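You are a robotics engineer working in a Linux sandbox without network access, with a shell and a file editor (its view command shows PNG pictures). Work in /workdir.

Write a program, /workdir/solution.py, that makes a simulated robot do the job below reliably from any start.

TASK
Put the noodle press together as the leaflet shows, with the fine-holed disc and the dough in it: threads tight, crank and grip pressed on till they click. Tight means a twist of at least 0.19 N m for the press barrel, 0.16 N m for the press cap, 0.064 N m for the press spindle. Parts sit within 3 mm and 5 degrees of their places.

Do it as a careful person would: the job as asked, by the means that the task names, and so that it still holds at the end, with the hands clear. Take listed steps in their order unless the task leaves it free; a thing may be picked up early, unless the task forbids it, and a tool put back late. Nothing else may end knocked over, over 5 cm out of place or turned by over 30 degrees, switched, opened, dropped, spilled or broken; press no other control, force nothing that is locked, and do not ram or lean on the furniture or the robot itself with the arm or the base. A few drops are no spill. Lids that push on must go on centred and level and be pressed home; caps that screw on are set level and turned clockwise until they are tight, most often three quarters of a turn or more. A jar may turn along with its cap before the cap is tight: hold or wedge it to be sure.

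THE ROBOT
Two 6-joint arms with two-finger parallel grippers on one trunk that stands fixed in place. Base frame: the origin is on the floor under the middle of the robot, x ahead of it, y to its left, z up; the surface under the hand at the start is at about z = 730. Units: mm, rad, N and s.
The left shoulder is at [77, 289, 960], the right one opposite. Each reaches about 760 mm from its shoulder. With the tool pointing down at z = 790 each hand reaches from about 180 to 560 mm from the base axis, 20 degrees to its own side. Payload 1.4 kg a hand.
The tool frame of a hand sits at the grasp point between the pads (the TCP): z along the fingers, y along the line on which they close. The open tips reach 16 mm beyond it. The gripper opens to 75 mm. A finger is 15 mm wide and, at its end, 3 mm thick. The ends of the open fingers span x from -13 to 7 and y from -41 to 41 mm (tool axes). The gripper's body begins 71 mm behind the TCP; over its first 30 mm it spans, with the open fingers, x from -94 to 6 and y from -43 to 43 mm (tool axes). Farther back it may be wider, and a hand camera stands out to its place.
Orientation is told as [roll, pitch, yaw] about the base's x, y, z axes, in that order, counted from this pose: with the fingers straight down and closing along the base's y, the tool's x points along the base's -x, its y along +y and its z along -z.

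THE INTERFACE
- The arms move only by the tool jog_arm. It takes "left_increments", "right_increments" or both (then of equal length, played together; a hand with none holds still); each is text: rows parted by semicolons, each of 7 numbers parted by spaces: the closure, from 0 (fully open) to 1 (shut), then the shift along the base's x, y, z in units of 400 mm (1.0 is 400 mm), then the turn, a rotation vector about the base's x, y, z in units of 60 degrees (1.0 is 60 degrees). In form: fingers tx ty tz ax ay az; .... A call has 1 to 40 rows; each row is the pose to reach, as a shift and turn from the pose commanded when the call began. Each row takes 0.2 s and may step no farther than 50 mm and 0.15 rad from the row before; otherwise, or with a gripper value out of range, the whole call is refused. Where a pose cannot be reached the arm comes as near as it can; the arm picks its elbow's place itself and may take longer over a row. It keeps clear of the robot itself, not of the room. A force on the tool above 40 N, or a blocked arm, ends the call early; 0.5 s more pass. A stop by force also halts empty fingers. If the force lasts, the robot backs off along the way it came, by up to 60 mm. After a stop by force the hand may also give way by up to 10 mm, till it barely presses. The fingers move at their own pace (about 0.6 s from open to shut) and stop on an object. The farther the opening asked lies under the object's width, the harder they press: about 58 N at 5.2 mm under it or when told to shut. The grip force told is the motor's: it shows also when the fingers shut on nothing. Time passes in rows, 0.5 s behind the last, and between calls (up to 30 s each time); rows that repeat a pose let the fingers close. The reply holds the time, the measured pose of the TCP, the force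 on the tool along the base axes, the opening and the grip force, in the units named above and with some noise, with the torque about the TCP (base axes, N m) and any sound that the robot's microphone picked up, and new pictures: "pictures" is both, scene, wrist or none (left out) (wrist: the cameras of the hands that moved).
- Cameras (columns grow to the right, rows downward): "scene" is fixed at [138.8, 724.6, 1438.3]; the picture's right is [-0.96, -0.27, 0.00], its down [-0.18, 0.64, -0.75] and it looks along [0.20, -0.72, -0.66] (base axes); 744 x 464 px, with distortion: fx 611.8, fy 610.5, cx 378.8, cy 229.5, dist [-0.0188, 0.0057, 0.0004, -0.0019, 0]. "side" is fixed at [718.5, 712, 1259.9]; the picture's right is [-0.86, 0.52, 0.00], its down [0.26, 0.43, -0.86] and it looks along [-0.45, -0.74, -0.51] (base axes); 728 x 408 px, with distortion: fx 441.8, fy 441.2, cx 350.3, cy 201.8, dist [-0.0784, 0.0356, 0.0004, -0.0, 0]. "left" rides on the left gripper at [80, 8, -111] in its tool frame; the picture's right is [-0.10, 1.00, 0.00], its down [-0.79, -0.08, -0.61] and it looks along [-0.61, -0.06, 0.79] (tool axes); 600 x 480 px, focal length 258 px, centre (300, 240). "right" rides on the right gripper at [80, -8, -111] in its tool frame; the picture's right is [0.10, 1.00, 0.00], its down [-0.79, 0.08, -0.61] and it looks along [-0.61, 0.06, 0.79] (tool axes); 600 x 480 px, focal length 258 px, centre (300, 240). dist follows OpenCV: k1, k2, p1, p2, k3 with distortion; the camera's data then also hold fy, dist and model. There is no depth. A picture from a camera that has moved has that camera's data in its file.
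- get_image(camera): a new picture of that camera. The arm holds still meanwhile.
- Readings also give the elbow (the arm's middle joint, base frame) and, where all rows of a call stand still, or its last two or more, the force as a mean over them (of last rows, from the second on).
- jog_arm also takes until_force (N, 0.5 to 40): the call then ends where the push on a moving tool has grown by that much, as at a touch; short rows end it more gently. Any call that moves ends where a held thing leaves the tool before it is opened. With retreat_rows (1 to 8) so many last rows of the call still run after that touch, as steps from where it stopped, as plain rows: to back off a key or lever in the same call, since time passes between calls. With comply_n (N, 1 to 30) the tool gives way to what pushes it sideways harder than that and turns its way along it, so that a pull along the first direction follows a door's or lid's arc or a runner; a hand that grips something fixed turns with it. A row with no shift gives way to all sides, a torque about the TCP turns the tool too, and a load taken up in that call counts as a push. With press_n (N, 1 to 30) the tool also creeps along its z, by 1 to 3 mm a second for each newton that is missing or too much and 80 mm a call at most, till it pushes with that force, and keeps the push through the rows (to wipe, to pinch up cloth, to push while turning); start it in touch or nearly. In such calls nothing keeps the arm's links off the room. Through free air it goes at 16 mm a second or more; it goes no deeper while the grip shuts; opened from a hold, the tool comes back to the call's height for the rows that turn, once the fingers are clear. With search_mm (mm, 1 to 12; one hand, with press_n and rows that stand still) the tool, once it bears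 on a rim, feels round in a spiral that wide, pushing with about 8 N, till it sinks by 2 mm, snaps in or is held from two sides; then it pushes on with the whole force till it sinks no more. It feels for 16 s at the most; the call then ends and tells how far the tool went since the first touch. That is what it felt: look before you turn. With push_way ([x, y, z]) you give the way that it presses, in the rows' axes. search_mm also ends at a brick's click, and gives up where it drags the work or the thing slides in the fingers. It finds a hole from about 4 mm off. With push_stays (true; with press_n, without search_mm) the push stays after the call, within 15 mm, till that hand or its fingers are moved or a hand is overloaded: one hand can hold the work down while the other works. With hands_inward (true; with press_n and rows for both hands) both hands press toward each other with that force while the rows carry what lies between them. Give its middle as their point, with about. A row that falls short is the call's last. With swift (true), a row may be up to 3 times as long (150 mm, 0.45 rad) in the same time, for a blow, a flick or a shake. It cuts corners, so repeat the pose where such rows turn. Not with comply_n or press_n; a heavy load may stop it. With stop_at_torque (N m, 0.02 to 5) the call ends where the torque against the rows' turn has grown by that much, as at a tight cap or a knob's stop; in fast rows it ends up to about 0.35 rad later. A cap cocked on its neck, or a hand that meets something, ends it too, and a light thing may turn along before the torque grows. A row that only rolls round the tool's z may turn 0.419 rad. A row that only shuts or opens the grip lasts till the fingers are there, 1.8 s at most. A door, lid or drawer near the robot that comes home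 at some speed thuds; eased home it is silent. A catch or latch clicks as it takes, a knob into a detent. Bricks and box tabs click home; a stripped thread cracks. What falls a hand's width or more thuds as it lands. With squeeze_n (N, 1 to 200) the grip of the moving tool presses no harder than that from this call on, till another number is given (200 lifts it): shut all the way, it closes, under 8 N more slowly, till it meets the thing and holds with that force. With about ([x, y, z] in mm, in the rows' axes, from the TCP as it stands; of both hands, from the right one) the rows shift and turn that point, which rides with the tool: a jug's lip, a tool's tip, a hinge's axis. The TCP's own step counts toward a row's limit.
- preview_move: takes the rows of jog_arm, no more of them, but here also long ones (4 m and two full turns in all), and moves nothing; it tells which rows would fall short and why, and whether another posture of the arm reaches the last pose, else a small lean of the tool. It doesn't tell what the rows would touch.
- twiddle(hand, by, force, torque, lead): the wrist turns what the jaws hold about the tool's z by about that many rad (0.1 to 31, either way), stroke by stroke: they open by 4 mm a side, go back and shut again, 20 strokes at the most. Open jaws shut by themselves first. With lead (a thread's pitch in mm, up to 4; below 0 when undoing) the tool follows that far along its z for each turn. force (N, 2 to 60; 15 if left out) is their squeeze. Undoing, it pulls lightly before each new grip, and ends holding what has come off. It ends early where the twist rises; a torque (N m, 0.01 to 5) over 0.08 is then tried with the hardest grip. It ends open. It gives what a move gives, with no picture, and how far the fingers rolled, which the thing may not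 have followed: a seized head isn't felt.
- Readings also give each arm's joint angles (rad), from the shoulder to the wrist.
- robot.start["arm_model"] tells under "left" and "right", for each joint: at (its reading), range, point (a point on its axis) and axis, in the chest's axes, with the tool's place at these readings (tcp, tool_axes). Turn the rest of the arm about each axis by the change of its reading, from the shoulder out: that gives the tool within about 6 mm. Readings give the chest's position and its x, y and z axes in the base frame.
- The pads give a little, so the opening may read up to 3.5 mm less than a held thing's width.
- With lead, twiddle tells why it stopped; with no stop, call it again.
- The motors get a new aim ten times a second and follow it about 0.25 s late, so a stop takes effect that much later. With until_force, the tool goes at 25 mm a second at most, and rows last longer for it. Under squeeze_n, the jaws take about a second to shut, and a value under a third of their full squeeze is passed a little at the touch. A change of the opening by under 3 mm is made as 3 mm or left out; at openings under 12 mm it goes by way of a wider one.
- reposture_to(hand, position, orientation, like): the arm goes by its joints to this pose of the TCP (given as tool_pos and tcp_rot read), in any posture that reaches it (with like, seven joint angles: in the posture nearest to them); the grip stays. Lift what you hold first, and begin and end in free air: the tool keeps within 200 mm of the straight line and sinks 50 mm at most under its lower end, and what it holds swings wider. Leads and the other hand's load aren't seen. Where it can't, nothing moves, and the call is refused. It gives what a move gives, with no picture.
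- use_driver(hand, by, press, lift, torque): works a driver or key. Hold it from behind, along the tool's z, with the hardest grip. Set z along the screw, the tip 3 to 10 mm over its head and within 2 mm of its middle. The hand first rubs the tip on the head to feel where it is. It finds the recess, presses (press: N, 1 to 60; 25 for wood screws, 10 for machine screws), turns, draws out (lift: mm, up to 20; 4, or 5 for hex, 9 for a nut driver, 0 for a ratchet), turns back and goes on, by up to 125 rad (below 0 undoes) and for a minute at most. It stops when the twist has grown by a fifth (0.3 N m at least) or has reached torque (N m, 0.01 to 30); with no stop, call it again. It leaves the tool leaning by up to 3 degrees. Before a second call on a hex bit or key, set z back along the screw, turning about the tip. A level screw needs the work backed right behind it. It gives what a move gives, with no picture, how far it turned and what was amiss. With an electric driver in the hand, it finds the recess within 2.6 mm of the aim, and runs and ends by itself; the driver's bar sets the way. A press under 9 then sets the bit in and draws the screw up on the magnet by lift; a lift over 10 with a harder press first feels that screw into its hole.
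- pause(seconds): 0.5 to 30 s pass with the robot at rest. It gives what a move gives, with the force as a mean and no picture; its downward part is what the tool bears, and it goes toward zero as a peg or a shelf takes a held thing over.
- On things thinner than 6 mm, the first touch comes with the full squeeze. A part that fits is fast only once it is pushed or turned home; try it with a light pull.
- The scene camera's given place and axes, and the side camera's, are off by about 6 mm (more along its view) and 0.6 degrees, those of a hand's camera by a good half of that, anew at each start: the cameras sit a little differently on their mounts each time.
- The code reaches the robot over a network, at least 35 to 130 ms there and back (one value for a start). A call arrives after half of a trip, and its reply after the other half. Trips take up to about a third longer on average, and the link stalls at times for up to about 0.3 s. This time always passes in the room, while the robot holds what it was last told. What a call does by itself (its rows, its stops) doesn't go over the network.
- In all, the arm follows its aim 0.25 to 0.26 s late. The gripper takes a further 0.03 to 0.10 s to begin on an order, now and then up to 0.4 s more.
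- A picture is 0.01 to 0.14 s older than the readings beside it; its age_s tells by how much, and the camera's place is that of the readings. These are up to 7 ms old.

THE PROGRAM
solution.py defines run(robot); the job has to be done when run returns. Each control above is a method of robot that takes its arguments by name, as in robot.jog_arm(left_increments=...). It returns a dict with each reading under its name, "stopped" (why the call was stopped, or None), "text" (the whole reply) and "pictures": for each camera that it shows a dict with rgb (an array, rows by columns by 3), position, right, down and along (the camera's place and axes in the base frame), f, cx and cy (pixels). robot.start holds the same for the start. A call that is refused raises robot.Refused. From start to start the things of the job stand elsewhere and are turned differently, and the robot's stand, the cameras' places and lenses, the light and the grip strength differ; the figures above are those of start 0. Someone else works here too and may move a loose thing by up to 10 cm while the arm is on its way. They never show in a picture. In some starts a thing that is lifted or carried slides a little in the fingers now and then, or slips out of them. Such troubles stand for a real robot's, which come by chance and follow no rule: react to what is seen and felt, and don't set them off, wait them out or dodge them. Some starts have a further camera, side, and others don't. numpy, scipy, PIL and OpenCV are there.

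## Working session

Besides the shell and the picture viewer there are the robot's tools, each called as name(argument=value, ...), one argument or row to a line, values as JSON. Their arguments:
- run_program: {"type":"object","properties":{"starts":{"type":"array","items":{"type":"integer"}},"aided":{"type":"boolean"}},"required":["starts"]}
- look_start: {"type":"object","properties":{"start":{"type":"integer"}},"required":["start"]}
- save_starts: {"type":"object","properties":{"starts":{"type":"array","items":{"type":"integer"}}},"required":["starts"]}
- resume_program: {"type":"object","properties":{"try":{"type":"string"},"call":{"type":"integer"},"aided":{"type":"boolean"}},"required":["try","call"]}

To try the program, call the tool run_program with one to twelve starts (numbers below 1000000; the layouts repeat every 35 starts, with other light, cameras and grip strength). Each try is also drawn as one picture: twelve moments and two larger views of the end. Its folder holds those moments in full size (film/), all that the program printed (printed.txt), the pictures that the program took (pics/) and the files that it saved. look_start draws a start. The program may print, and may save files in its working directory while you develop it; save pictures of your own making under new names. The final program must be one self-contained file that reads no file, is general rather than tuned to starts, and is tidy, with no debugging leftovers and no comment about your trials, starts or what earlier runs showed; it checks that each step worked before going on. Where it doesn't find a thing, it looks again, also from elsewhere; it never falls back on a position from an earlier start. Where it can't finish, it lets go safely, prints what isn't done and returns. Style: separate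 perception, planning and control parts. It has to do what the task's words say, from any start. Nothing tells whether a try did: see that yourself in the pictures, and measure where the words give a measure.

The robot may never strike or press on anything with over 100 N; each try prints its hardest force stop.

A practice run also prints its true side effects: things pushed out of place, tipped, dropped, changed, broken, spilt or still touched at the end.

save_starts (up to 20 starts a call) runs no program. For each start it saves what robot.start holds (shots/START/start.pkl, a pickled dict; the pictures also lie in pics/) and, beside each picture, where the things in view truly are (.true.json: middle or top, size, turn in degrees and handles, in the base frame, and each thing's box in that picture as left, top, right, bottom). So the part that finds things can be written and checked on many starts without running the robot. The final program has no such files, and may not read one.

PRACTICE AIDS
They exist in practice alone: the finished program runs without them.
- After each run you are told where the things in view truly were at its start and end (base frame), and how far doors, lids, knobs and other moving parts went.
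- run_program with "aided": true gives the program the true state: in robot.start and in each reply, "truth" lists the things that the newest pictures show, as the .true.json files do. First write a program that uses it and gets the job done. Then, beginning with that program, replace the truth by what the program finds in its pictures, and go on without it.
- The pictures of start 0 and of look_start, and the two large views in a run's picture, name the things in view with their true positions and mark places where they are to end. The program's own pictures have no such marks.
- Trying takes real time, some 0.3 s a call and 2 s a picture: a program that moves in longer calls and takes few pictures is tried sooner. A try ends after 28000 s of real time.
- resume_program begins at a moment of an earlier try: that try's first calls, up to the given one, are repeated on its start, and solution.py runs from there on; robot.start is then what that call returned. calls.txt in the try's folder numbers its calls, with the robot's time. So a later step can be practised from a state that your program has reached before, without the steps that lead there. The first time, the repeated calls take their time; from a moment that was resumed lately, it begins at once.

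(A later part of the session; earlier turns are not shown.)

```bash
cd /workdir && cat src/00_head.py src/10_geometry.py src/15_shapes.py
```

```text
"""Puts the noodle press together with a two-armed robot.

Lengths are in mm, angles in rad, forces in N. A pose is a 4x4 matrix in the base frame.
"""
from dataclasses import dataclass, field

import cv2
import numpy as np
from scipy import ndimage
from scipy.optimize import least_squares, linear_sum_assignment
from scipy.spatial.transform import Rotation
# =============================================================================
# Geometry
# =============================================================================

X, Y, Z = np.eye(3)
FINGERS_DOWN = np.diag([-1.0, 1.0, -1.0])


def unit(v):
    v = np.asarray(v, float)
    return v / (np.linalg.norm(v, axis=-1, keepdims=True) + 1e-12)


def wrap(angle, period=2 * np.pi):
    return (angle + period / 2) % period - period / 2


def turn(vector):
    """Rotation matrices for rotation vectors (any leading shape)."""
    v = np.asarray(vector, float)
    angle = np.linalg.norm(v, axis=-1)[..., None, None]
    k = np.zeros(v.shape[:-1] + (3, 3))
    k[..., 2, 1], k[..., 0, 2], k[..., 1, 0] = np.moveaxis(unit(v), -1, 0)
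    k -= np.swapaxes(k, -1, -2).copy()
    return np.eye(3) + np.sin(angle) * k + (1 - np.cos(angle)) * (k @ k)


def turn_vector(rotation):
    return Rotation.from_matrix(rotation).as_rotvec()


def turn_onto(a, b):
    """The smallest rotation that takes direction a to direction b."""
    a, b = unit(a), unit(b)
    axis = np.cross(a, b)
    if np.linalg.norm(axis) < 1e-9:
        axis = np.cross(a, X if abs(a[0]) < 0.9 else Y)
    return turn(unit(axis) * angle_between(a, b))


def angle_between(a, b):
    return float(np.arccos(np.clip(unit(a) @ unit(b), -1, 1)))


def heading(v):
    return np.arctan2(v[..., 1], v[..., 0])


def level(angle):
    """The horizontal direction with this heading."""
    return np.stack([np.cos(angle), np.sin(angle), np.zeros_like(angle)], -1)


def pose(position=(0, 0, 0), rotation=np.eye(3)):
    position = np.asarray(position, float)
    out = np.zeros(np.broadcast_shapes(position.shape[:-1], rotation.shape[:-2]) + (4, 4))
    out[..., :3, :3], out[..., :3, 3], out[..., 3, 3] = rotation, position, 1
    return out


def inverse(T):
    back = np.swapaxes(T[..., :3, :3], -1, -2)
    return pose(-np.einsum("...ij,...j->...i", back, T[..., :3, 3]), back)


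def place(T, points):
    """Points (n, 3) given in the frame(s) T, in the outer frame."""
    return points @ np.swapaxes(T[..., :3, :3], -1, -2) + T[..., None, :3, 3]


def shifted(T, offset):
    return pose(T[..., :3, 3] + offset, T[..., :3, :3])


def turned(T, vector, about):
    """The pose T turned about a point of the outer frame."""
    rotation = turn(vector)
    return pose(about - rotation @ np.asarray(about, float), rotation) @ T


def nudged(T, step):
    """The pose T after a shift and turn (6 numbers) in its own axes."""
    return T @ pose(step[..., :3], turn(step[..., 3:]))


def blend(A, B, shares):
    """Poses on the straight way from A to B."""
    shares = np.asarray(shares, float)[:, None]
    spin = turn(shares * turn_vector(B[:3, :3] @ A[:3, :3].T))
    return pose(A[:3, 3] + shares * (B[:3, 3] - A[:3, 3]), spin @ A[:3, :3])


def gap(A, B):
    """Distance and angle between two poses."""
    return (float(np.linalg.norm(A[:3, 3] - B[:3, 3])),
            float(np.linalg.norm(turn_vector(A[:3, :3] @ B[:3, :3].T))))


def hand_axes(yaw, pitch=0.0):
    """Tool axes with the fingers leaning by pitch toward the heading yaw, jaws level."""
    yaw, pitch = np.broadcast_arrays(np.asarray(yaw, float), np.asarray(pitch, float))
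    return turn(yaw[..., None] * Z) @ turn(-pitch[..., None] * Y) @ FINGERS_DOWN


class Chain:
    """Forward and inverse kinematics of one arm, from the robot's description of it."""

    MOVING = [0, 1, 3, 4, 5, 6]
    LINK_KG = np.array([0.0, 1.4, 1.0, 0.45, 0.35, 0.7])

    def __init__(self, start, side):
        model = start["arm_model"][side]
        chest = np.array(start["chest position"])
        self.zero = np.array(model["at"])[self.MOVING]
        self.low, self.high = np.array(model["range"])[self.MOVING].T
        self.points = np.array(model["point"])[self.MOVING] + chest
        self.axes = unit(np.array(model["axis"])[self.MOVING])
        tool_axes = Rotation.from_matrix(np.array(model["tool_axes"]).T).as_matrix()
        self.tool = pose(np.array(model["tcp"]) + chest, tool_axes)
        self.base = self.points[0]
        along = (self.points[4] - self.points[5]) @ self.axes[5]
        self.wrist = self.points[5] + along * self.axes[5]

    def links(self, q):
        """How each link has moved from the described posture: (..., 6, 4, 4)."""
        spin = turn((np.asarray(q) - self.zero)[..., None] * self.axes)
        out = pose(self.points - np.einsum("...ij,...j->...i", spin, self.points), spin)
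        for j in range(1, 6):
            out[..., j, :, :] = out[..., j - 1, :, :] @ out[..., j, :, :]
        return out

    def fk(self, q):
        return self.links(q)[..., 5, :, :] @ self.tool

    def joints(self, q):
        """A point on each joint's axis, the axes, and the tool's pose."""
        links = self.links(q)
        spin = links[..., :3, :3]
        return (np.einsum("...ij,...j->...i", spin, self.points) + links[..., :3, 3],
                np.einsum("...ij,...j->...i", spin, self.axes), links[..., 5, :, :] @ self.tool)

    def torques(self, q, force, point):
        """The joints' torques (N m) from a force that acts at a point."""
        points, axes, _ = self.joints(q)
        return 1e-3 * np.cross(axes, point - points) @ force

    def gravity(self, q):
        """The joints' torques (N m) from the arm's own weight."""
        points, axes, tool = self.joints(q)
        ends = np.concatenate([points[..., 1:, :], (points[..., 5, :] + 60 * tool[..., :3, 2])[..., None, :]], -2)
        weights = 9.81 * self.LINK_KG
        moment = np.cumsum((weights[:, None] * (points + ends) / 2)[..., ::-1, :], -2)[..., ::-1, :]
        carried = np.cumsum(weights[::-1])[::-1]
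        return 1e-3 * np.sum(axes * np.cross(moment - carried[..., None] * points, -Z), -1)

    def ik(self, T):
        """Joint angles for tool poses, elbow up; NaN where the arm is too short."""
        def about(axis, a, b):
            return np.arctan2(np.cross(a, b) @ axis, np.sum(a * b, -1) - (a @ axis) * (b @ axis))

        def rotated(axis, angle, v):
            return np.einsum("...ij,...j->...i", turn(angle[..., None] * axis), v)

        def in_range(j, angle):
            middle = (self.low[j] + self.high[j]) / 2 - self.zero[j]
            return middle + wrap(angle - middle)

        a, p = self.axes, self.points
        n = a[1]
        motion = T @ inverse(self.tool)
        wrist = place(motion, self.wrist[None])[..., 0, :]
        t1 = in_range(0, about(a[0], self.wrist - p[0], wrist - p[0]))
        wrist = p[0] + rotated(a[0], -t1, wrist - p[0])
        rest = turn(-t1[..., None] * a[0]) @ motion[..., :3, :3]
        roll_axis = rest @ a[5]
        peak = np.arctan2(n @ np.cross(a[4], a[5]), n @ a[5])
        t5 = peak - np.sign(peak) * np.arccos(np.clip(roll_axis @ n, -1, 1))
        pitch = about(n, rotated(a[4], t5, a[5]), roll_axis)
        roll = turn(-t5[..., None] * a[4]) @ turn(-pitch[..., None] * n) @ rest
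        t6 = in_range(5, about(a[5], a[4], roll @ a[4]))
        reach = wrist - rotated(n, pitch, self.wrist - p[3]) - p[1]
        upper, fore = p[2] - p[1], p[3] - p[2]
        bend = about(n, upper, fore)
        lu, lf = np.linalg.norm(upper), np.linalg.norm(fore)
        with np.errstate(invalid="ignore"):
            t3 = np.arccos((np.sum(reach ** 2, -1) - lu ** 2 - lf ** 2) / (2 * lu * lf)) - bend
        t2 = about(n, upper + rotated(n, t3, fore), reach)
        return self.zero + np.stack([t1, t2, t3, in_range(3, pitch - t2 - t3), t5, t6], -1)

    def room(self, q):
        """The least distance (rad) of any joint to its end; -1 where there is no posture."""
        return np.nan_to_num(np.minimum(q - self.low, self.high - q).min(-1), nan=-1.0)
# =============================================================================
# Shapes of the parts and of the hand
# =============================================================================

class Lathe:
    """A body of revolution about z, from its section: (radius, z) corners, anticlockwise."""

    GRID, RIM = 0.25, 12.0

    def __init__(self, section, at=np.eye(4)):
        self.section, self.at = np.array(section, float), at
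        a, b = self.section, np.roll(self.section, -1, 0)
        self.origin = np.array([0.0, a[:, 1].min() - self.RIM])
        self.span = a.max(0) + self.RIM - self.origin
        r, z = np.meshgrid(*[np.arange(0, s + self.GRID, self.GRID) for s in self.span], indexing="ij")
        cells = np.stack([np.maximum(r, 1e-3), z], -1) + self.origin
        nearest, inside = np.full(r.shape, np.inf), np.zeros(r.shape, bool)
        for p, q in zip(a, b):
            if p[0] == 0 and q[0] == 0:
                continue
            share = np.clip((cells - p) @ (q - p) / ((q - p) @ (q - p)), 0, 1)
            nearest = np.minimum(nearest, np.linalg.norm(cells - p - share[..., None] * (q - p), axis=-1))
            if p[1] != q[1]:
                crossing = p[0] + (cells[..., 1] - p[1]) * (q[0] - p[0]) / (q[1] - p[1])
                inside ^= ((p[1] > cells[..., 1]) != (q[1] > cells[..., 1])) & (cells[..., 0] < crossing)
        self.table = np.where(inside, -nearest, nearest).astype(np.float32)

    def distance(self, points):
        cell = np.stack([np.hypot(points[..., 0], points[..., 1]), points[..., 2]], -1) - self.origin
        near = np.clip(cell, 0, self.span)
        i, j = np.moveaxis(np.rint(near / self.GRID - 1e-3).astype(int), -1, 0)
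        return self.table[i, j] + np.linalg.norm(cell - near, axis=-1)

    def edges(self, eye, step):
        """Points and tangents on the creases and on the outline seen from eye."""
        points, tangents = [], []
        for before, corner, after in zip(np.roll(self.section, 1, 0), self.section, np.roll(self.section, -1, 0)):
            if corner[0] > 0:
                angles = np.linspace(0, 2 * np.pi, max(12, int(2 * np.pi * corner[0] / step)), endpoint=False)
                points.append(corner[0] * level(angles) + corner[1] * Z)
                tangents.append(level(angles + np.pi / 2))
            dr, dz = after - corner
            if dz <= 0:
                continue
            cosine = (corner[0] + dr / dz * (eye[2] - corner[1])) / (np.hypot(eye[0], eye[1]) + 1e-9)
            if abs(cosine) < 1:
                count = max(1, int(np.hypot(dr, dz) / step))
                shares = ((np.arange(count) + 0.5) / count)[:, None]
                for sign in (-1, 1):
                    out = level(heading(eye) + sign * np.arccos(cosine))
                    points.append((corner[0] + shares * dr) * out + (corner[1] + shares * dz) * Z)
                    tangents.append(np.tile(unit(dr * out + dz * Z), (count, 1)))
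        return np.vstack(points), np.vstack(tangents)

    def corners(self):
        """Rings of points round the corners of the section, and between those that lie far apart."""
        ring = level(np.linspace(0, 2 * np.pi, 12, endpoint=False))
        section = np.vstack([np.linspace(a, b, 1 + int(abs(b[1] - a[1]) / 25), endpoint=False)
                             for a, b in zip(self.section, np.roll(self.section, -1, 0))])
        return np.vstack([r * ring + z * Z for r, z in section if r > 0])


class Block:
    """A box between two corners."""

    def __init__(self, low, high, at=np.eye(4)):
        self.low, self.high, self.at = np.array(low, float), np.array(high, float), at

    def distance(self, points):
        over = np.maximum(self.low - points, points - self.high)
        return np.linalg.norm(np.maximum(over, 0), axis=-1) + np.minimum(over.max(-1), 0)

    def corners(self):
        return np.array([np.where(pick, self.high, self.low) for pick in np.ndindex(2, 2, 2)])

    def edges(self, eye, step):
        points, tangents = [], []
        for axis, way in enumerate(np.eye(3)):
            length = self.high[axis] - self.low[axis]
            count = max(2, int(length / step))
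            for corner in self.corners():
                if corner[axis] == self.low[axis]:
                    points.append(corner + np.outer((np.arange(count) + 0.5) / count * length, way))
                    tangents.append(np.tile(way, (count, 1)))
        return np.vstack(points), np.vstack(tangents)


class Shape:
    """A thing's form: the union of some solids, less some holes."""

    def __init__(self, *solids, holes=()):
        self.solids, self.holes = solids, holes
        self.corners = np.vstack([place(solid.at, solid.corners()) for solid in solids])
        self.middle = (self.corners.min(0) + self.corners.max(0)) / 2
        self.radius = np.linalg.norm(self.corners - self.middle, axis=1).max()

    def distance(self, points):
        """Signed distance of points in the shape's own frame."""
        def to(solid):
            return solid.distance((points - solid.at[:3, 3]) @ solid.at[:3, :3])

        out = np.min([to(solid) for solid in self.solids], 0)
        for hole in self.holes:
            out = np.maximum(out, -to(hole))
        return out

    def blocks(self, starts, ways, lengths):
        """Which of the rays pass through the shape within their lengths."""
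        hit = np.zeros(len(starts), bool)
        middle = np.sum((self.middle - starts) * ways, 1)
        along = np.maximum(0, middle - self.radius)
        last = np.minimum(lengths, middle + self.radius)
        live = np.flatnonzero(along < last)
        while len(live):
            room = self.distance(starts[live] + along[live, None] * ways[live])
            hit[live[room < -0.2]] = True
            along[live] += np.maximum(room, 0.8)
            live = live[(room >= -0.2) & (along[live] < last[live])]
        return hit

    def edges(self, eye, step):
        """Edges in sight from eye: points, their normals across the view, and whether on the outline.

        On the outline the normal points away from the shape.
        """
        points, tangents = [], []
        for solid in self.solids + tuple(self.holes):
            p, t = solid.edges(place(inverse(solid.at), eye[None])[0], step)
            points.append(place(solid.at, p))
            tangents.append(t @ solid.at[:3, :3].T)
        points, tangents = np.vstack(points), np.vstack(tangents)
        ways = unit(eye - points)
        seen = np.abs(self.distance(points)) < 0.4
        seen &= ~self.blocks(points + 0.5 * ways, ways, np.inf)
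        points, ways = points[seen], ways[seen]
        normals = unit(np.cross(tangents[seen], ways))
        eyes = np.tile(eye, (len(points), 1))
        covered = [self.blocks(eyes, unit(points + sign * 0.7 * normals - eye), np.inf) for sign in (1, -1)]
        normals[covered[0] & ~covered[1]] *= -1
        return points, normals, covered[0] != covered[1]


BOARD_TOP, TABLE_TOP = 742.0, 730.0
BOARD_HALF = np.array([180.0, 430.0])
ALONG_X = pose(rotation=turn(np.pi / 2 * Y))

# Each part's frame has its origin in the middle of its underside and z up, as the leaflet draws it.
SHAPES = {
    "ring": Shape(Lathe([(19, 0), (29.3, 0), (30.5, 1.3), (30.5, 19), (26.8, 19), (25.3, 16.5), (25.3, 5.5), (19, 5.5)]),
                  Block([29, -5.5, 5], [46, 5.5, 14]),
                  Lathe([(0, 46), (7.5, 46), (9.5, 60), (9.5, 121), (7, 131), (0, 131)], pose([0, 0, 9.5]) @ ALONG_X)),
    "disc": Shape(Lathe([(0, 0), (24.5, 0), (24.5, 2.3), (0, 2.3)])),
    "barrel": Shape(Lathe([(22, 0), (25, 0), (25, 110), (23.7, 110), (22, 107)])),
    "dough": Shape(Lathe([(0, 0), (18.3, 0), (20.5, 2.5), (20.5, 79.5), (18.3, 82), (0, 82)])),
    "piston": Shape(Lathe([(0, 0), (20, 0), (21.3, 1.5), (21.3, 11.5), (8, 11.5), (8, 24), (0, 24)])),
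    "cap": Shape(Lathe([(25.5, 0), (28.6, 0), (28.6, 12), (27, 15), (11.8, 15), (11.8, 30), (7.2, 30), (5.6, 27), (5.6, 11), (25.5, 11)])),
    "spindle": Shape(Lathe([(0, 0), (5, 0), (5, 97), (10.6, 97), (10.6, 109), (0, 109)]),
                     Block([-4.5, -4.5, 109], [4.5, 4.5, 119])),
    "block": Shape(Block([-16, -16, 0], [16, 16, 35])),
    "crank": Shape(Block([-9.5, -9.5, 0], [9.5, 9.5, 10.5]), Block([9, -5.8, 0], [59.5, 5.8, 6]),
                   Lathe([(0, 6), (4, 6), (4, 25), (2.7, 28), (0, 28)], pose([53, 0, 0])),
                   holes=[Block([-4.9, -4.9, -0.01], [4.9, 4.9, 10.51])]),
    "grip": Shape(Lathe([(4.5, 0), (8, 0), (10.3, 3), (10.3, 21.5), (11.2, 29), (6.8, 35), (0, 35), (0, 23), (4.5, 23)])),
}
```

```bash
cd /workdir && cat src/20_sight.py src/25_fit.py
```

```text
# =============================================================================
# Perception: pictures and the calibration of the arms
# =============================================================================

SIDES = ("left", "right")
MIRROR = {"left": np.array([1.0, -1.0, 1.0]), "right": np.ones(3)}
FULL_OPENING = 75.0

# Edges of the open right hand's fingers as its camera sees them; the finger lies to their left.
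FINGER_EDGES = np.array([[[8.1, 62.2, -59.5], [4.9, 41.2, 1.2]],
                         [[-12.6, 38.3, 12.4], [-49.1, 39.6, -33.6]],
                         [[7.0, -47.3, -19.0], [5.3, -61.6, -48.9]],
                         [[6.4, -42.0, 5.2], [6.6, -44.8, -11.5]],
                         [[-40.9, -39.6, -22.1], [-8.3, -37.4, 11.3]]])
# Corners (x, thickness, z) of a finger's tip and of its root.
FINGER_PIECES = ([(7, 0, 16), (-10, 0, 16), (7, 4, 16), (-10, 4, 16), (7, 0, -20), (-40, 0, -20), (7, 12, -20), (-40, 8, -20)],
                 [(7, 0, -20), (-40, 0, -20), (7, 12, -20), (-40, 8, -20), (7, 26, -48), (7, 26, -74), (7, 0, -74),
                  (-62, 0, -42), (-94, 0, -74), (-94, 26, -74)])
PALM = Block([-94, -66, -100], [8, 66, -55])


def sample(image, pixels):
    """The image's values at pixel positions of any shape (..., 2)."""
    flat = pixels.reshape(-1, 2).astype(np.float32)
    rows = np.pad(flat, ((0, 1024 - len(flat) % 1024), (0, 0))).reshape(-1, 1024, 2)
    values = cv2.remap(image, rows, None, cv2.INTER_LINEAR, borderMode=cv2.BORDER_REPLICATE)
    return values.reshape((-1,) + image.shape[2:])[:len(flat)].reshape(pixels.shape[:-1] + image.shape[2:])


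def peak_offset(values, index):
    """Where between its neighbours the peak at index lies, along the last axis."""
    index = np.clip(index, 1, values.shape[-1] - 2)
    a, b, c = (np.take_along_axis(values, (index + k)[..., None], -1)[..., 0] for k in (-1, 0, 1))
    return index + np.clip(0.5 * (a - c) / (a - 2 * b + c - 1e-9), -1, 1)


class Shot:
    """A picture of a hand camera, with the state of its arm."""

    def __init__(self, side, picture, q, lean, opening):
        self.side, self.q, self.lean, self.opening = side, q, lean, opening
        self.rgb = picture["rgb"]
        self.focal, self.centre = picture["f"], np.array([picture["cx"], picture["cy"]])
        self.slack = np.zeros(6)
        self.tool = self.camera = self.free = self._tones = None
        self.border = np.zeros((0, 4))

    def project(self, points, camera=None):
        camera = self.camera if camera is None else camera
        local = (points - camera[:3, 3]) @ camera[:3, :3]
        return self.centre + self.focal * local[..., :2] / np.maximum(local[..., 2:], 1.0)

    def local_rays(self, pixels):
        return unit(np.concatenate([(pixels - self.centre) / self.focal, np.ones(pixels.shape[:-1] + (1,))], -1))

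    def on_plane(self, pixels, height):
        """Where the rays of these pixels meet a level plane."""
        rays = self.local_rays(pixels) @ self.camera[:3, :3].T
        return self.camera[:3, 3] + rays * (height - self.camera[2, 3]) / np.minimum(rays[..., 2:], -1e-3)

    def sees(self, pixels):
        """Whether these pixels lie in the picture and clear of the hand."""
        return sample(self.free, pixels) > 0

    def mask_hand(self, mount):
        """Marks the pixels that the hand covers, and the picture's margin."""
        hand = np.zeros(self.rgb.shape[:2], np.uint8)
        pieces = [PALM.corners()]
        for sign in (-1, 1):
            pieces += [(np.array(piece) + self.opening / 2 * Y) * [1, sign, 1] for piece in FINGER_PIECES]
        for piece in pieces:
            cv2.fillConvexPoly(hand, cv2.convexHull(np.rint(self.project(piece, mount)).astype(np.int32)), 1)
        hand[int(self.project(PALM.corners(), mount)[:, 1].mean()):] = 1
        self.free = 1 - cv2.dilate(hand, np.ones((7, 7), np.uint8))
        self.free[:3] = self.free[:, :3] = self.free[:, -3:] = 0

    @property
    def tones(self):
        """Colour against the board's: (linear picture, warmth, yellowness, brightness)."""
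        if self._tones is None:
            image = cv2.GaussianBlur(self.rgb.astype(np.float32), (0, 0), 0.7) + 6
            warmth = np.log(image[..., 0] / image[..., 2])
            lit = (self.free > 0) & (image[..., 1] > 0.6 * np.median(image[self.free > 0][:, 1]))
            coolest = np.percentile(warmth[lit], 8)
            image /= np.median(image[lit & (warmth < coolest + 0.08)], 0)
            red, green, blue = np.moveaxis(np.log(image), -1, 0)
            self._tones = image, red - blue, green - 0.6 * red - 0.4 * blue, green
        return self._tones

    def forget_tones(self):
        self._tones = None

    def find_border(self):
        """Finds points where the blue board borders on the wooden table, with outward normals."""
        image, warmth, yellowness, brightness = self.tones
        blue = cv2.morphologyEx(((warmth < 0.3) & (brightness > -1.0)).astype(np.uint8), cv2.MORPH_OPEN, np.ones((3, 3)))
        outlines = [c[::4, 0] for c in cv2.findContours(blue, cv2.RETR_LIST, cv2.CHAIN_APPROX_NONE)[0] if len(c) > 60]
        if not outlines:
            return
        pixels = np.vstack(outlines).astype(float)
        soft = cv2.GaussianBlur(blue.astype(np.float32), (0, 0), 2.5)
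        normals = -unit(np.stack([sample(cv2.Sobel(soft, cv2.CV_32F, *d), pixels) for d in ((1, 0), (0, 1))], -1))
        steps = np.arange(-4, 5.1, 0.5)
        across = pixels[:, None] + steps[:, None] * normals[:, None]
        colours = sample(image, across)
        profile = colours[..., 2] - colours[..., 0]
        inner, outer = profile[:, :3].mean(1), profile[:, -3:].mean(1)
        share = np.clip((profile - outer[:, None]) / np.maximum(inner - outer, 1e-3)[:, None], 0, 1)
        edge = pixels + (steps[0] - 0.25 + 0.5 * share.sum(1))[:, None] * normals
        good = (self.sees(across).all(1) & (sample(warmth, pixels - 7 * normals) < 0.17)
                & (sample(warmth, across[:, -1]) > 0.55) & (sample(yellowness, across[:, -1]) < 0.05))
        self.border = np.c_[edge, normals][good]


class Calibration:
    """Where the hands truly are, given what the motors read, and where the board lies.

    An arm's error is a joint offset, a sag under gravity and a play against the way of its last motion
    (6 numbers each), and its camera's seat on the hand (6 more). All are fitted, with the board's place,
    to the board's borders and the fingers' edges in the hand cameras' pictures.
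    """

    EXPECTED = np.r_[np.zeros(6), np.array([0, 1, 1, 4, 4, 0, -2.8, -1, -0.3, -1.4, -1.7, -0.7]) * 1e-3, np.zeros(6)]
    SPREAD = np.r_[np.full(6, 0.03), np.array([0.1, 1.5, 3, 6, 8, 0.1] + [1.0] * 6) * 1e-3, [3.0] * 3, [0.005] * 3]
    SLACK = 0.002

    def __init__(self, start):
        self.chains = {side: Chain(start, side) for side in SIDES}
        self.errors = {side: self.EXPECTED.copy() for side in SIDES}
        self.seats, self.finger_pixels = {}, {}
        for side in SIDES:
            view = start["pictures"][side]
            axes = Rotation.from_matrix(np.array([view["right"], view["down"], view["along"]]).T).as_matrix()
            self.seats[side] = inverse(read_pose(start, side)) @ pose(view["position"], axes)
        self.board = None
        self.shots = []

    @property
    def board_pose(self):
        return pose([self.board[0], self.board[1], BOARD_TOP], turn(self.board[2] * Z))

    def mount(self, side, errors=None):
        seat = (self.errors[side] if errors is None else errors)[18:]
        return pose(self.seats[side][:3, 3] + seat[:3], turn(seat[3:]) @ self.seats[side][:3, :3])

    def _terms(self, side, q, lean):
        gravity = self.chains[side].gravity(q)
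        return np.stack(np.broadcast_arrays(np.ones(6), gravity, lean), -2)

    def bend(self, side, q, lean=0.0):
        """True joint angles less the motors' readings q."""
        return np.sum(self._terms(side, q, lean) * self.errors[side][:18].reshape(3, 6), -2)

    def locate(self, shot):
        true = shot.q + self.bend(shot.side, shot.q, shot.lean) + shot.slack
        shot.tool = self.chains[shot.side].fk(true)
        shot.camera = shot.tool @ self.mount(shot.side)

    def add(self, shot):
        shot.mask_hand(self.mount(shot.side))
        shot.find_border()
        self.locate(shot)
        self.shots.append(shot)

    def measure_fingers(self, side):
        """Finds the open fingers' edges in the mean of the side's pictures."""
        shots = [s for s in self.shots if s.side == side and s.opening > FULL_OPENING - 1]
        grey = cv2.GaussianBlur(np.mean([s.rgb.mean(2) for s in shots], 0).astype(np.float32), (0, 0), 0.6)
        errors = self.errors[side]
        for reach in (14, 8, 4, 3):
            points, normals = self._finger_lines(side, errors, shots[0])
            steps = np.arange(-reach, reach + 0.1, 0.5)
            profile = sample(grey, points[..., None, :] + steps[:, None] * normals[..., None, :])
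            slope = np.gradient(profile, axis=-1)
            offsets = steps[0] + 0.5 * peak_offset(slope, slope.argmax(-1))
            self.finger_pixels[side] = (points + offsets[..., None] * normals, shots[0])

            def misfit(seat):
                return np.r_[self._finger_misfit(side, np.r_[errors[:18], seat]), seat / self.SPREAD[18:]]

            errors[18:] = least_squares(misfit, errors[18:], loss="soft_l1", x_scale=self.SPREAD[18:]).x
        for shot in shots:
            shot.mask_hand(self.mount(side))

    def _finger_lines(self, side, errors, shot):
        ends = shot.project(FINGER_EDGES * MIRROR[side], self.mount(side, errors))
        way = ends[:, 1:] - ends[:, :1]
        normals = unit(way[..., ::-1] * [-1, 1]) * MIRROR[side][1]
        return ends[:, :1] + np.linspace(0, 1, 12)[:, None] * way, normals

    def _finger_misfit(self, side, errors):
        pixels, shot = self.finger_pixels[side]
        points, normals = self._finger_lines(side, errors, shot)
        return np.sum((pixels - points) * normals, -1).ravel() / 1.5

    def guess_board(self):
        """A first place for the board: the rectangle that holds most of the borders seen."""
        points, normals = [], []
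        for shot in self.shots:
            here = shot.on_plane(shot.border[:, :2], BOARD_TOP)
            along = shot.on_plane(shot.border[:, :2] + shot.border[:, :1:-1] * [-1, 1], BOARD_TOP) - here
            near = np.linalg.norm(here - shot.camera[:3, 3], axis=1) < 650
            points.append(here[near, :2])
            normals.append(unit(np.cross(Z, along))[near, :2])
        points, normals = np.vstack(points), np.vstack(normals)
        yaw = np.angle(np.sum(np.exp(4j * heading(normals)))) / 4
        axes = turn(yaw * Z)[:2, :2]
        points, normals = points @ axes, normals @ axes
        middle = []
        for k in range(2):
            on = np.abs(normals[:, k]) > 0.95
            votes = points[on, k] - np.sign(normals[on, k]) * BOARD_HALF[k]
            support = np.exp(-0.5 * ((votes[:, None] - votes) / 25) ** 2).sum(1)
            middle.append(votes[support.argmax()])
        self.board = np.r_[axes @ middle, yaw]

    def _border_misfit(self, shot, camera, board, which=None):
        """Distances (pixels) of the shot's border points from the board's four borders, or from one each."""
        local = inverse(pose([board[0], board[1], BOARD_TOP], turn(board[2] * Z))) @ camera
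        outward = np.array([X, -X, Y, -Y])
        on_border = outward * np.repeat(BOARD_HALF, 2)[:, None]
        beyond = np.sum((local[:3, 3] - on_border) * outward, 1) > 0
        on_border[beyond, 2] = TABLE_TOP - BOARD_TOP
        planes = unit(np.cross(np.cross(Z, outward), local[:3, 3] - on_border)) @ local[:3, :3]
        misfit = shot.focal * shot.local_rays(shot.border[:, :2]) @ planes.T
        if which is None:
            return np.where(shot.border[:, 2:] @ unit(planes[:, :2]).T > 0.9, np.abs(misfit), np.inf)
        return misfit[np.arange(len(misfit)), which]

    def _shot_equations(self, shot, gate):
        """Normal equations of one shot in (its joint angles, its camera's seat, the board)."""
        apart = self._border_misfit(shot, shot.camera, self.board)
        which = apart.argmin(1)
        used = apart.min(1) < gate
        true = shot.q + self.bend(shot.side, shot.q, shot.lean) + shot.slack
        misfit = self._border_misfit(shot, shot.camera, self.board, which)[used]
        tiny, errors = 1e-5, self.errors[shot.side]
        cameras = list(self.chains[shot.side].fk(true + tiny * np.eye(6)) @ self.mount(shot.side))
        cameras += [shot.tool @ self.mount(shot.side, errors + step) for step in tiny * np.eye(24)[18:]]
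        moved = [self._border_misfit(shot, camera, self.board, which) for camera in cameras]
        moved += [self._border_misfit(shot, shot.camera, self.board + step, which) for step in tiny * np.eye(3)]
        slopes = (np.array(moved).T[used] - misfit[:, None]) / tiny
        weights = 1 / (1 + (4 * misfit / gate) ** 2) / max(1.0, gate / 4) ** 2
        return slopes.T @ (slopes * weights[:, None]), slopes.T @ (weights * misfit), misfit

    def solve(self, gates):
        """Refits everything, counting border points within each gate (pixels) in turn.

        Returns, for each side, how many points agree in the end.
        """
        spread = np.r_[self.SPREAD, self.SPREAD, 300, 300, 0.3]
        for gate in gates:
            state = np.r_[[self.errors[side] - self.EXPECTED for side in SIDES]].ravel()
            normal, pull = np.diag(spread ** -2.0), np.r_[state, 0, 0, 0] / spread ** 2
            follow, agreeing = [], dict.fromkeys(SIDES, 0)
            for shot in self.shots:
                if len(shot.border) < 8:
                    continue
                H, g, misfit = self._shot_equations(shot, gate)
                agreeing[shot.side] += int(np.sum(np.abs(misfit) < 1))
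                first = 24 * SIDES.index(shot.side)
                spreads = np.zeros((15, 51))
                spreads[:6, first:first + 18] = np.hstack([np.diag(t) for t in self._terms(shot.side, shot.q, shot.lean)])
                spreads[6:12, first + 18:first + 24], spreads[12:, 48:] = np.eye(6), np.eye(3)
                own = np.linalg.inv(H[:6, :6] + np.eye(6) / self.SLACK ** 2)
                own_pull, coupling = g[:6] + shot.slack / self.SLACK ** 2, H[:6] @ spreads
                normal += spreads.T @ H @ spreads - coupling.T @ own @ coupling
                pull += spreads.T @ g - coupling.T @ own @ own_pull
                follow.append((shot, own, own_pull, coupling))
            for side in self.finger_pixels:
                first, errors = 24 * SIDES.index(side), self.errors[side]
                misfit = self._finger_misfit(side, errors)
                slopes = np.array([self._finger_misfit(side, errors + step) - misfit for step in 1e-5 * np.eye(24)]).T / 1e-5
                weights = 1 / (1 + (2 * misfit) ** 2)
                normal[first:first + 24, first:first + 24] += slopes.T @ (slopes * weights[:, None])
                pull[first:first + 24] += slopes.T @ (weights * misfit)
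            step = -np.linalg.solve(normal, pull)
            self.errors["left"] += step[:24]
            self.errors["right"] += step[24:48]
            self.board += step[48:]
            self.covariance = np.linalg.inv(normal)
            for shot, own, own_pull, coupling in follow:
                shot.slack = shot.slack - own @ (own_pull + coupling @ step)
            for shot in self.shots:
                self.locate(shot)
        return agreeing


def read_pose(reply, side):
    """The tool's pose as the motors tell it."""
    return pose(reply[side + "_tool_pos"], Rotation.from_euler("xyz", reply[side + "_tcp_rot"]).as_matrix() @ FINGERS_DOWN)
# =============================================================================
# Perception: fitting shapes to the edges in pictures
# =============================================================================

@dataclass
class Belief:
    """Where a shape is thought to be; spread is the doubt in shift and turn along the axes of pivot."""

    shape: Shape
    pose: np.ndarray
    spread: np.ndarray
    pivot: np.ndarray = None
    match: float = 0.0
    seen: float = 0.0
    doubt: np.ndarray = None
    step: np.ndarray = field(default_factory=lambda: np.zeros(6))

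    def __post_init__(self):
        self.spread = np.array(self.spread, float)
        self.pivot = self.pose if self.pivot is None else self.pivot
        self.offset = inverse(self.pivot) @ self.pose

    def advance(self, step):
        self.step = self.step + step
        self.pose = nudged(self.pivot, self.step) @ self.offset


class EdgeTrace:
    """A shape's edges in one shot, and the picture's edges that lie near them."""

    CHOICES = 4

    def __init__(self, belief, shot, camera, screens, reach):
        eye = place(inverse(belief.pose), camera[None, :3, 3])[0]
        pitch = np.clip(3.0 * np.linalg.norm(eye - belief.shape.middle) / shot.focal, 1.0, 4.0)
        points, normals, outline = belief.shape.edges(eye, pitch)
        points, normals = place(belief.pose, points), normals @ belief.pose[:3, :3].T
        pixels = shot.project(points, camera)
        across = unit(shot.project(points + 0.1 * normals, camera) - pixels)
        keep = shot.sees(pixels) & ((points - camera[:3, 3]) @ camera[:3, 2] > 20)
        for shape, where in screens:
            local = place(inverse(where), np.vstack([camera[:3, 3], points[keep]]))
            ways = local[1:] - local[0]
            keep[keep] = ~shape.blocks(np.tile(local[0], (len(ways), 1)), unit(ways), np.linalg.norm(ways, axis=1) - 1)
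        self.share = keep.mean() if len(keep) else 0.0
        self.points, self.pixels, self.across, self.outline = points[keep], pixels[keep], across[keep], outline[keep]
        if keep.any():
            self._find_edges(shot, reach)

    def _find_edges(self, shot, reach):
        steps = np.arange(-reach - 1, reach + 1.1, 0.5)
        line = self.pixels[:, None] + steps[:, None] * self.across[:, None]
        along = self.across[:, None, ::-1] * [-1, 1]
        colours = np.mean([sample(shot.tones[0], line + k * along) for k in (-1.3, 0, 1.3)], 0)
        light = colours.mean(-1)
        scale = ndimage.uniform_filter1d(light, 7, axis=1) + 0.25
        hue = np.gradient(colours[..., 0] - colours[..., 2], 0.5, axis=1) / scale
        shade = np.gradient(light, 0.5, axis=1) / scale
        contrast = np.where(self.outline[:, None], np.hypot(np.where(hue < 0, hue, 0.3 * hue), 0.5 * shade),
                            np.hypot(0.5 * hue, shade))
        peaks = np.zeros_like(contrast)
        inner = contrast[:, 1:-1]
        peaks[:, 1:-1] = inner * (inner >= contrast[:, :-2]) * (inner > contrast[:, 2:]) * shot.sees(line[:, 1:-1])
        best = np.argsort(-peaks, 1)[:, :self.CHOICES]
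        strength = np.take_along_axis(peaks, best, 1) ** 2
        self.strength = strength / (strength + np.where(self.outline, 0.08, 0.05)[:, None] ** 2)
        self.offsets = steps[0] + 0.5 * np.stack([peak_offset(contrast, index) for index in best.T], 1)

    def slopes(self, shot, camera, pivot):
        """How far each point moves across its edge (pixels) for a shift and turn of the shape about pivot."""
        local = (self.points - camera[:3, 3]) @ camera[:3, :3]
        pull = np.c_[self.across, -np.sum(self.across * local[:, :2], 1) / local[:, 2]] * (shot.focal / local[:, 2:])
        pull = pull @ camera[:3, :3].T
        return np.c_[pull @ pivot[:3, :3], np.cross(self.points - pivot[:3, 3], pull) @ pivot[:3, :3]]

    def agreement(self, moved, blur):
        """For each point: how surely an edge lies near it, and how far off (pixels)."""
        apart = self.offsets - moved[:, None]
        likely = self.strength * np.exp(-0.5 * (apart / blur) ** 2)
        total = likely.sum(1)
        return total / (total + 0.15), np.sum(likely * apart, 1) / (total + 1e-9)


def fit_shapes(beliefs, shots, reaches=(7, 3, 2), screens=(), shakes=None):
    """Moves the beliefs till their edges lie on those in the shots.

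    shakes gives each shot's doubt (mm) about its camera's place; screens are (shape, pose) that hide
    things. Each belief gets its match (share of its edges found), seen (share of them in view) and doubt.
    """
    shakes = np.zeros(len(shots)) if shakes is None else np.broadcast_to(shakes, len(shots))
    spread = np.concatenate([b.spread for b in beliefs] + [np.repeat([1.0, 0.004], 3) * s for s in shakes]) + 1e-7
    state = np.zeros(len(spread))
    first_shot = 6 * len(beliefs)
    for reach in reaches:
        traces = []
        for k, shot in enumerate(shots):
            camera = nudged(shot.camera, state[first_shot + 6 * k:][:6])
            for i, belief in enumerate(beliefs):
                others = list(screens) + [(b.shape, b.pose) for b in beliefs if b is not belief]
                trace = EdgeTrace(belief, shot, camera, others, reach)
                if len(trace.points):
                    slopes = np.c_[trace.slopes(shot, camera, nudged(belief.pivot, belief.step)), -trace.slopes(shot, camera, camera)]
                    traces.append((belief, trace, slopes, np.r_[6 * i:6 * i + 6, first_shot + 6 * k + np.arange(6)]))
        step = np.zeros(len(spread))
        for blur in np.geomspace(reach / 2, max(0.5, reach / 7), 8):
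            normal, pull = np.diag(spread ** -2.0), -(state + step) / spread ** 2
            for _, trace, slopes, index in traces:
                sure, apart = trace.agreement(slopes @ step[index], blur)
                weights = sure * np.where(trace.outline, 1.0, 0.5) / (1.5 ** 2 + blur ** 2)
                normal[np.ix_(index, index)] += slopes.T @ (slopes * weights[:, None])
                pull[index] += slopes.T @ (weights * apart)
            step += np.linalg.solve(normal * spread * spread[:, None], pull * spread) * spread
        state += step
        for i, belief in enumerate(beliefs):
            belief.advance(step[6 * i:6 * i + 6])
    covariance = np.linalg.inv(normal * spread * spread[:, None]) * spread * spread[:, None]
    for i, belief in enumerate(beliefs):
        mine = [(trace, trace.agreement(slopes @ step[index], 0.7)[0]) for b, trace, slopes, index in traces if b is belief]
        weights = np.concatenate([np.where(trace.outline, 1.0, 0.3) for trace, _ in mine] + [[1e-6]])
        belief.match = float(weights @ np.concatenate([sure for _, sure in mine] + [[0]]) / weights.sum() / 0.87)
        belief.seen = max([trace.share for trace, _ in mine], default=0.0)
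        belief.doubt = np.sqrt(np.diag(covariance)[6 * i:6 * i + 6])
    return [nudged(shot.camera, state[first_shot + 6 * k:][:6]) for k, shot in enumerate(shots)]
```

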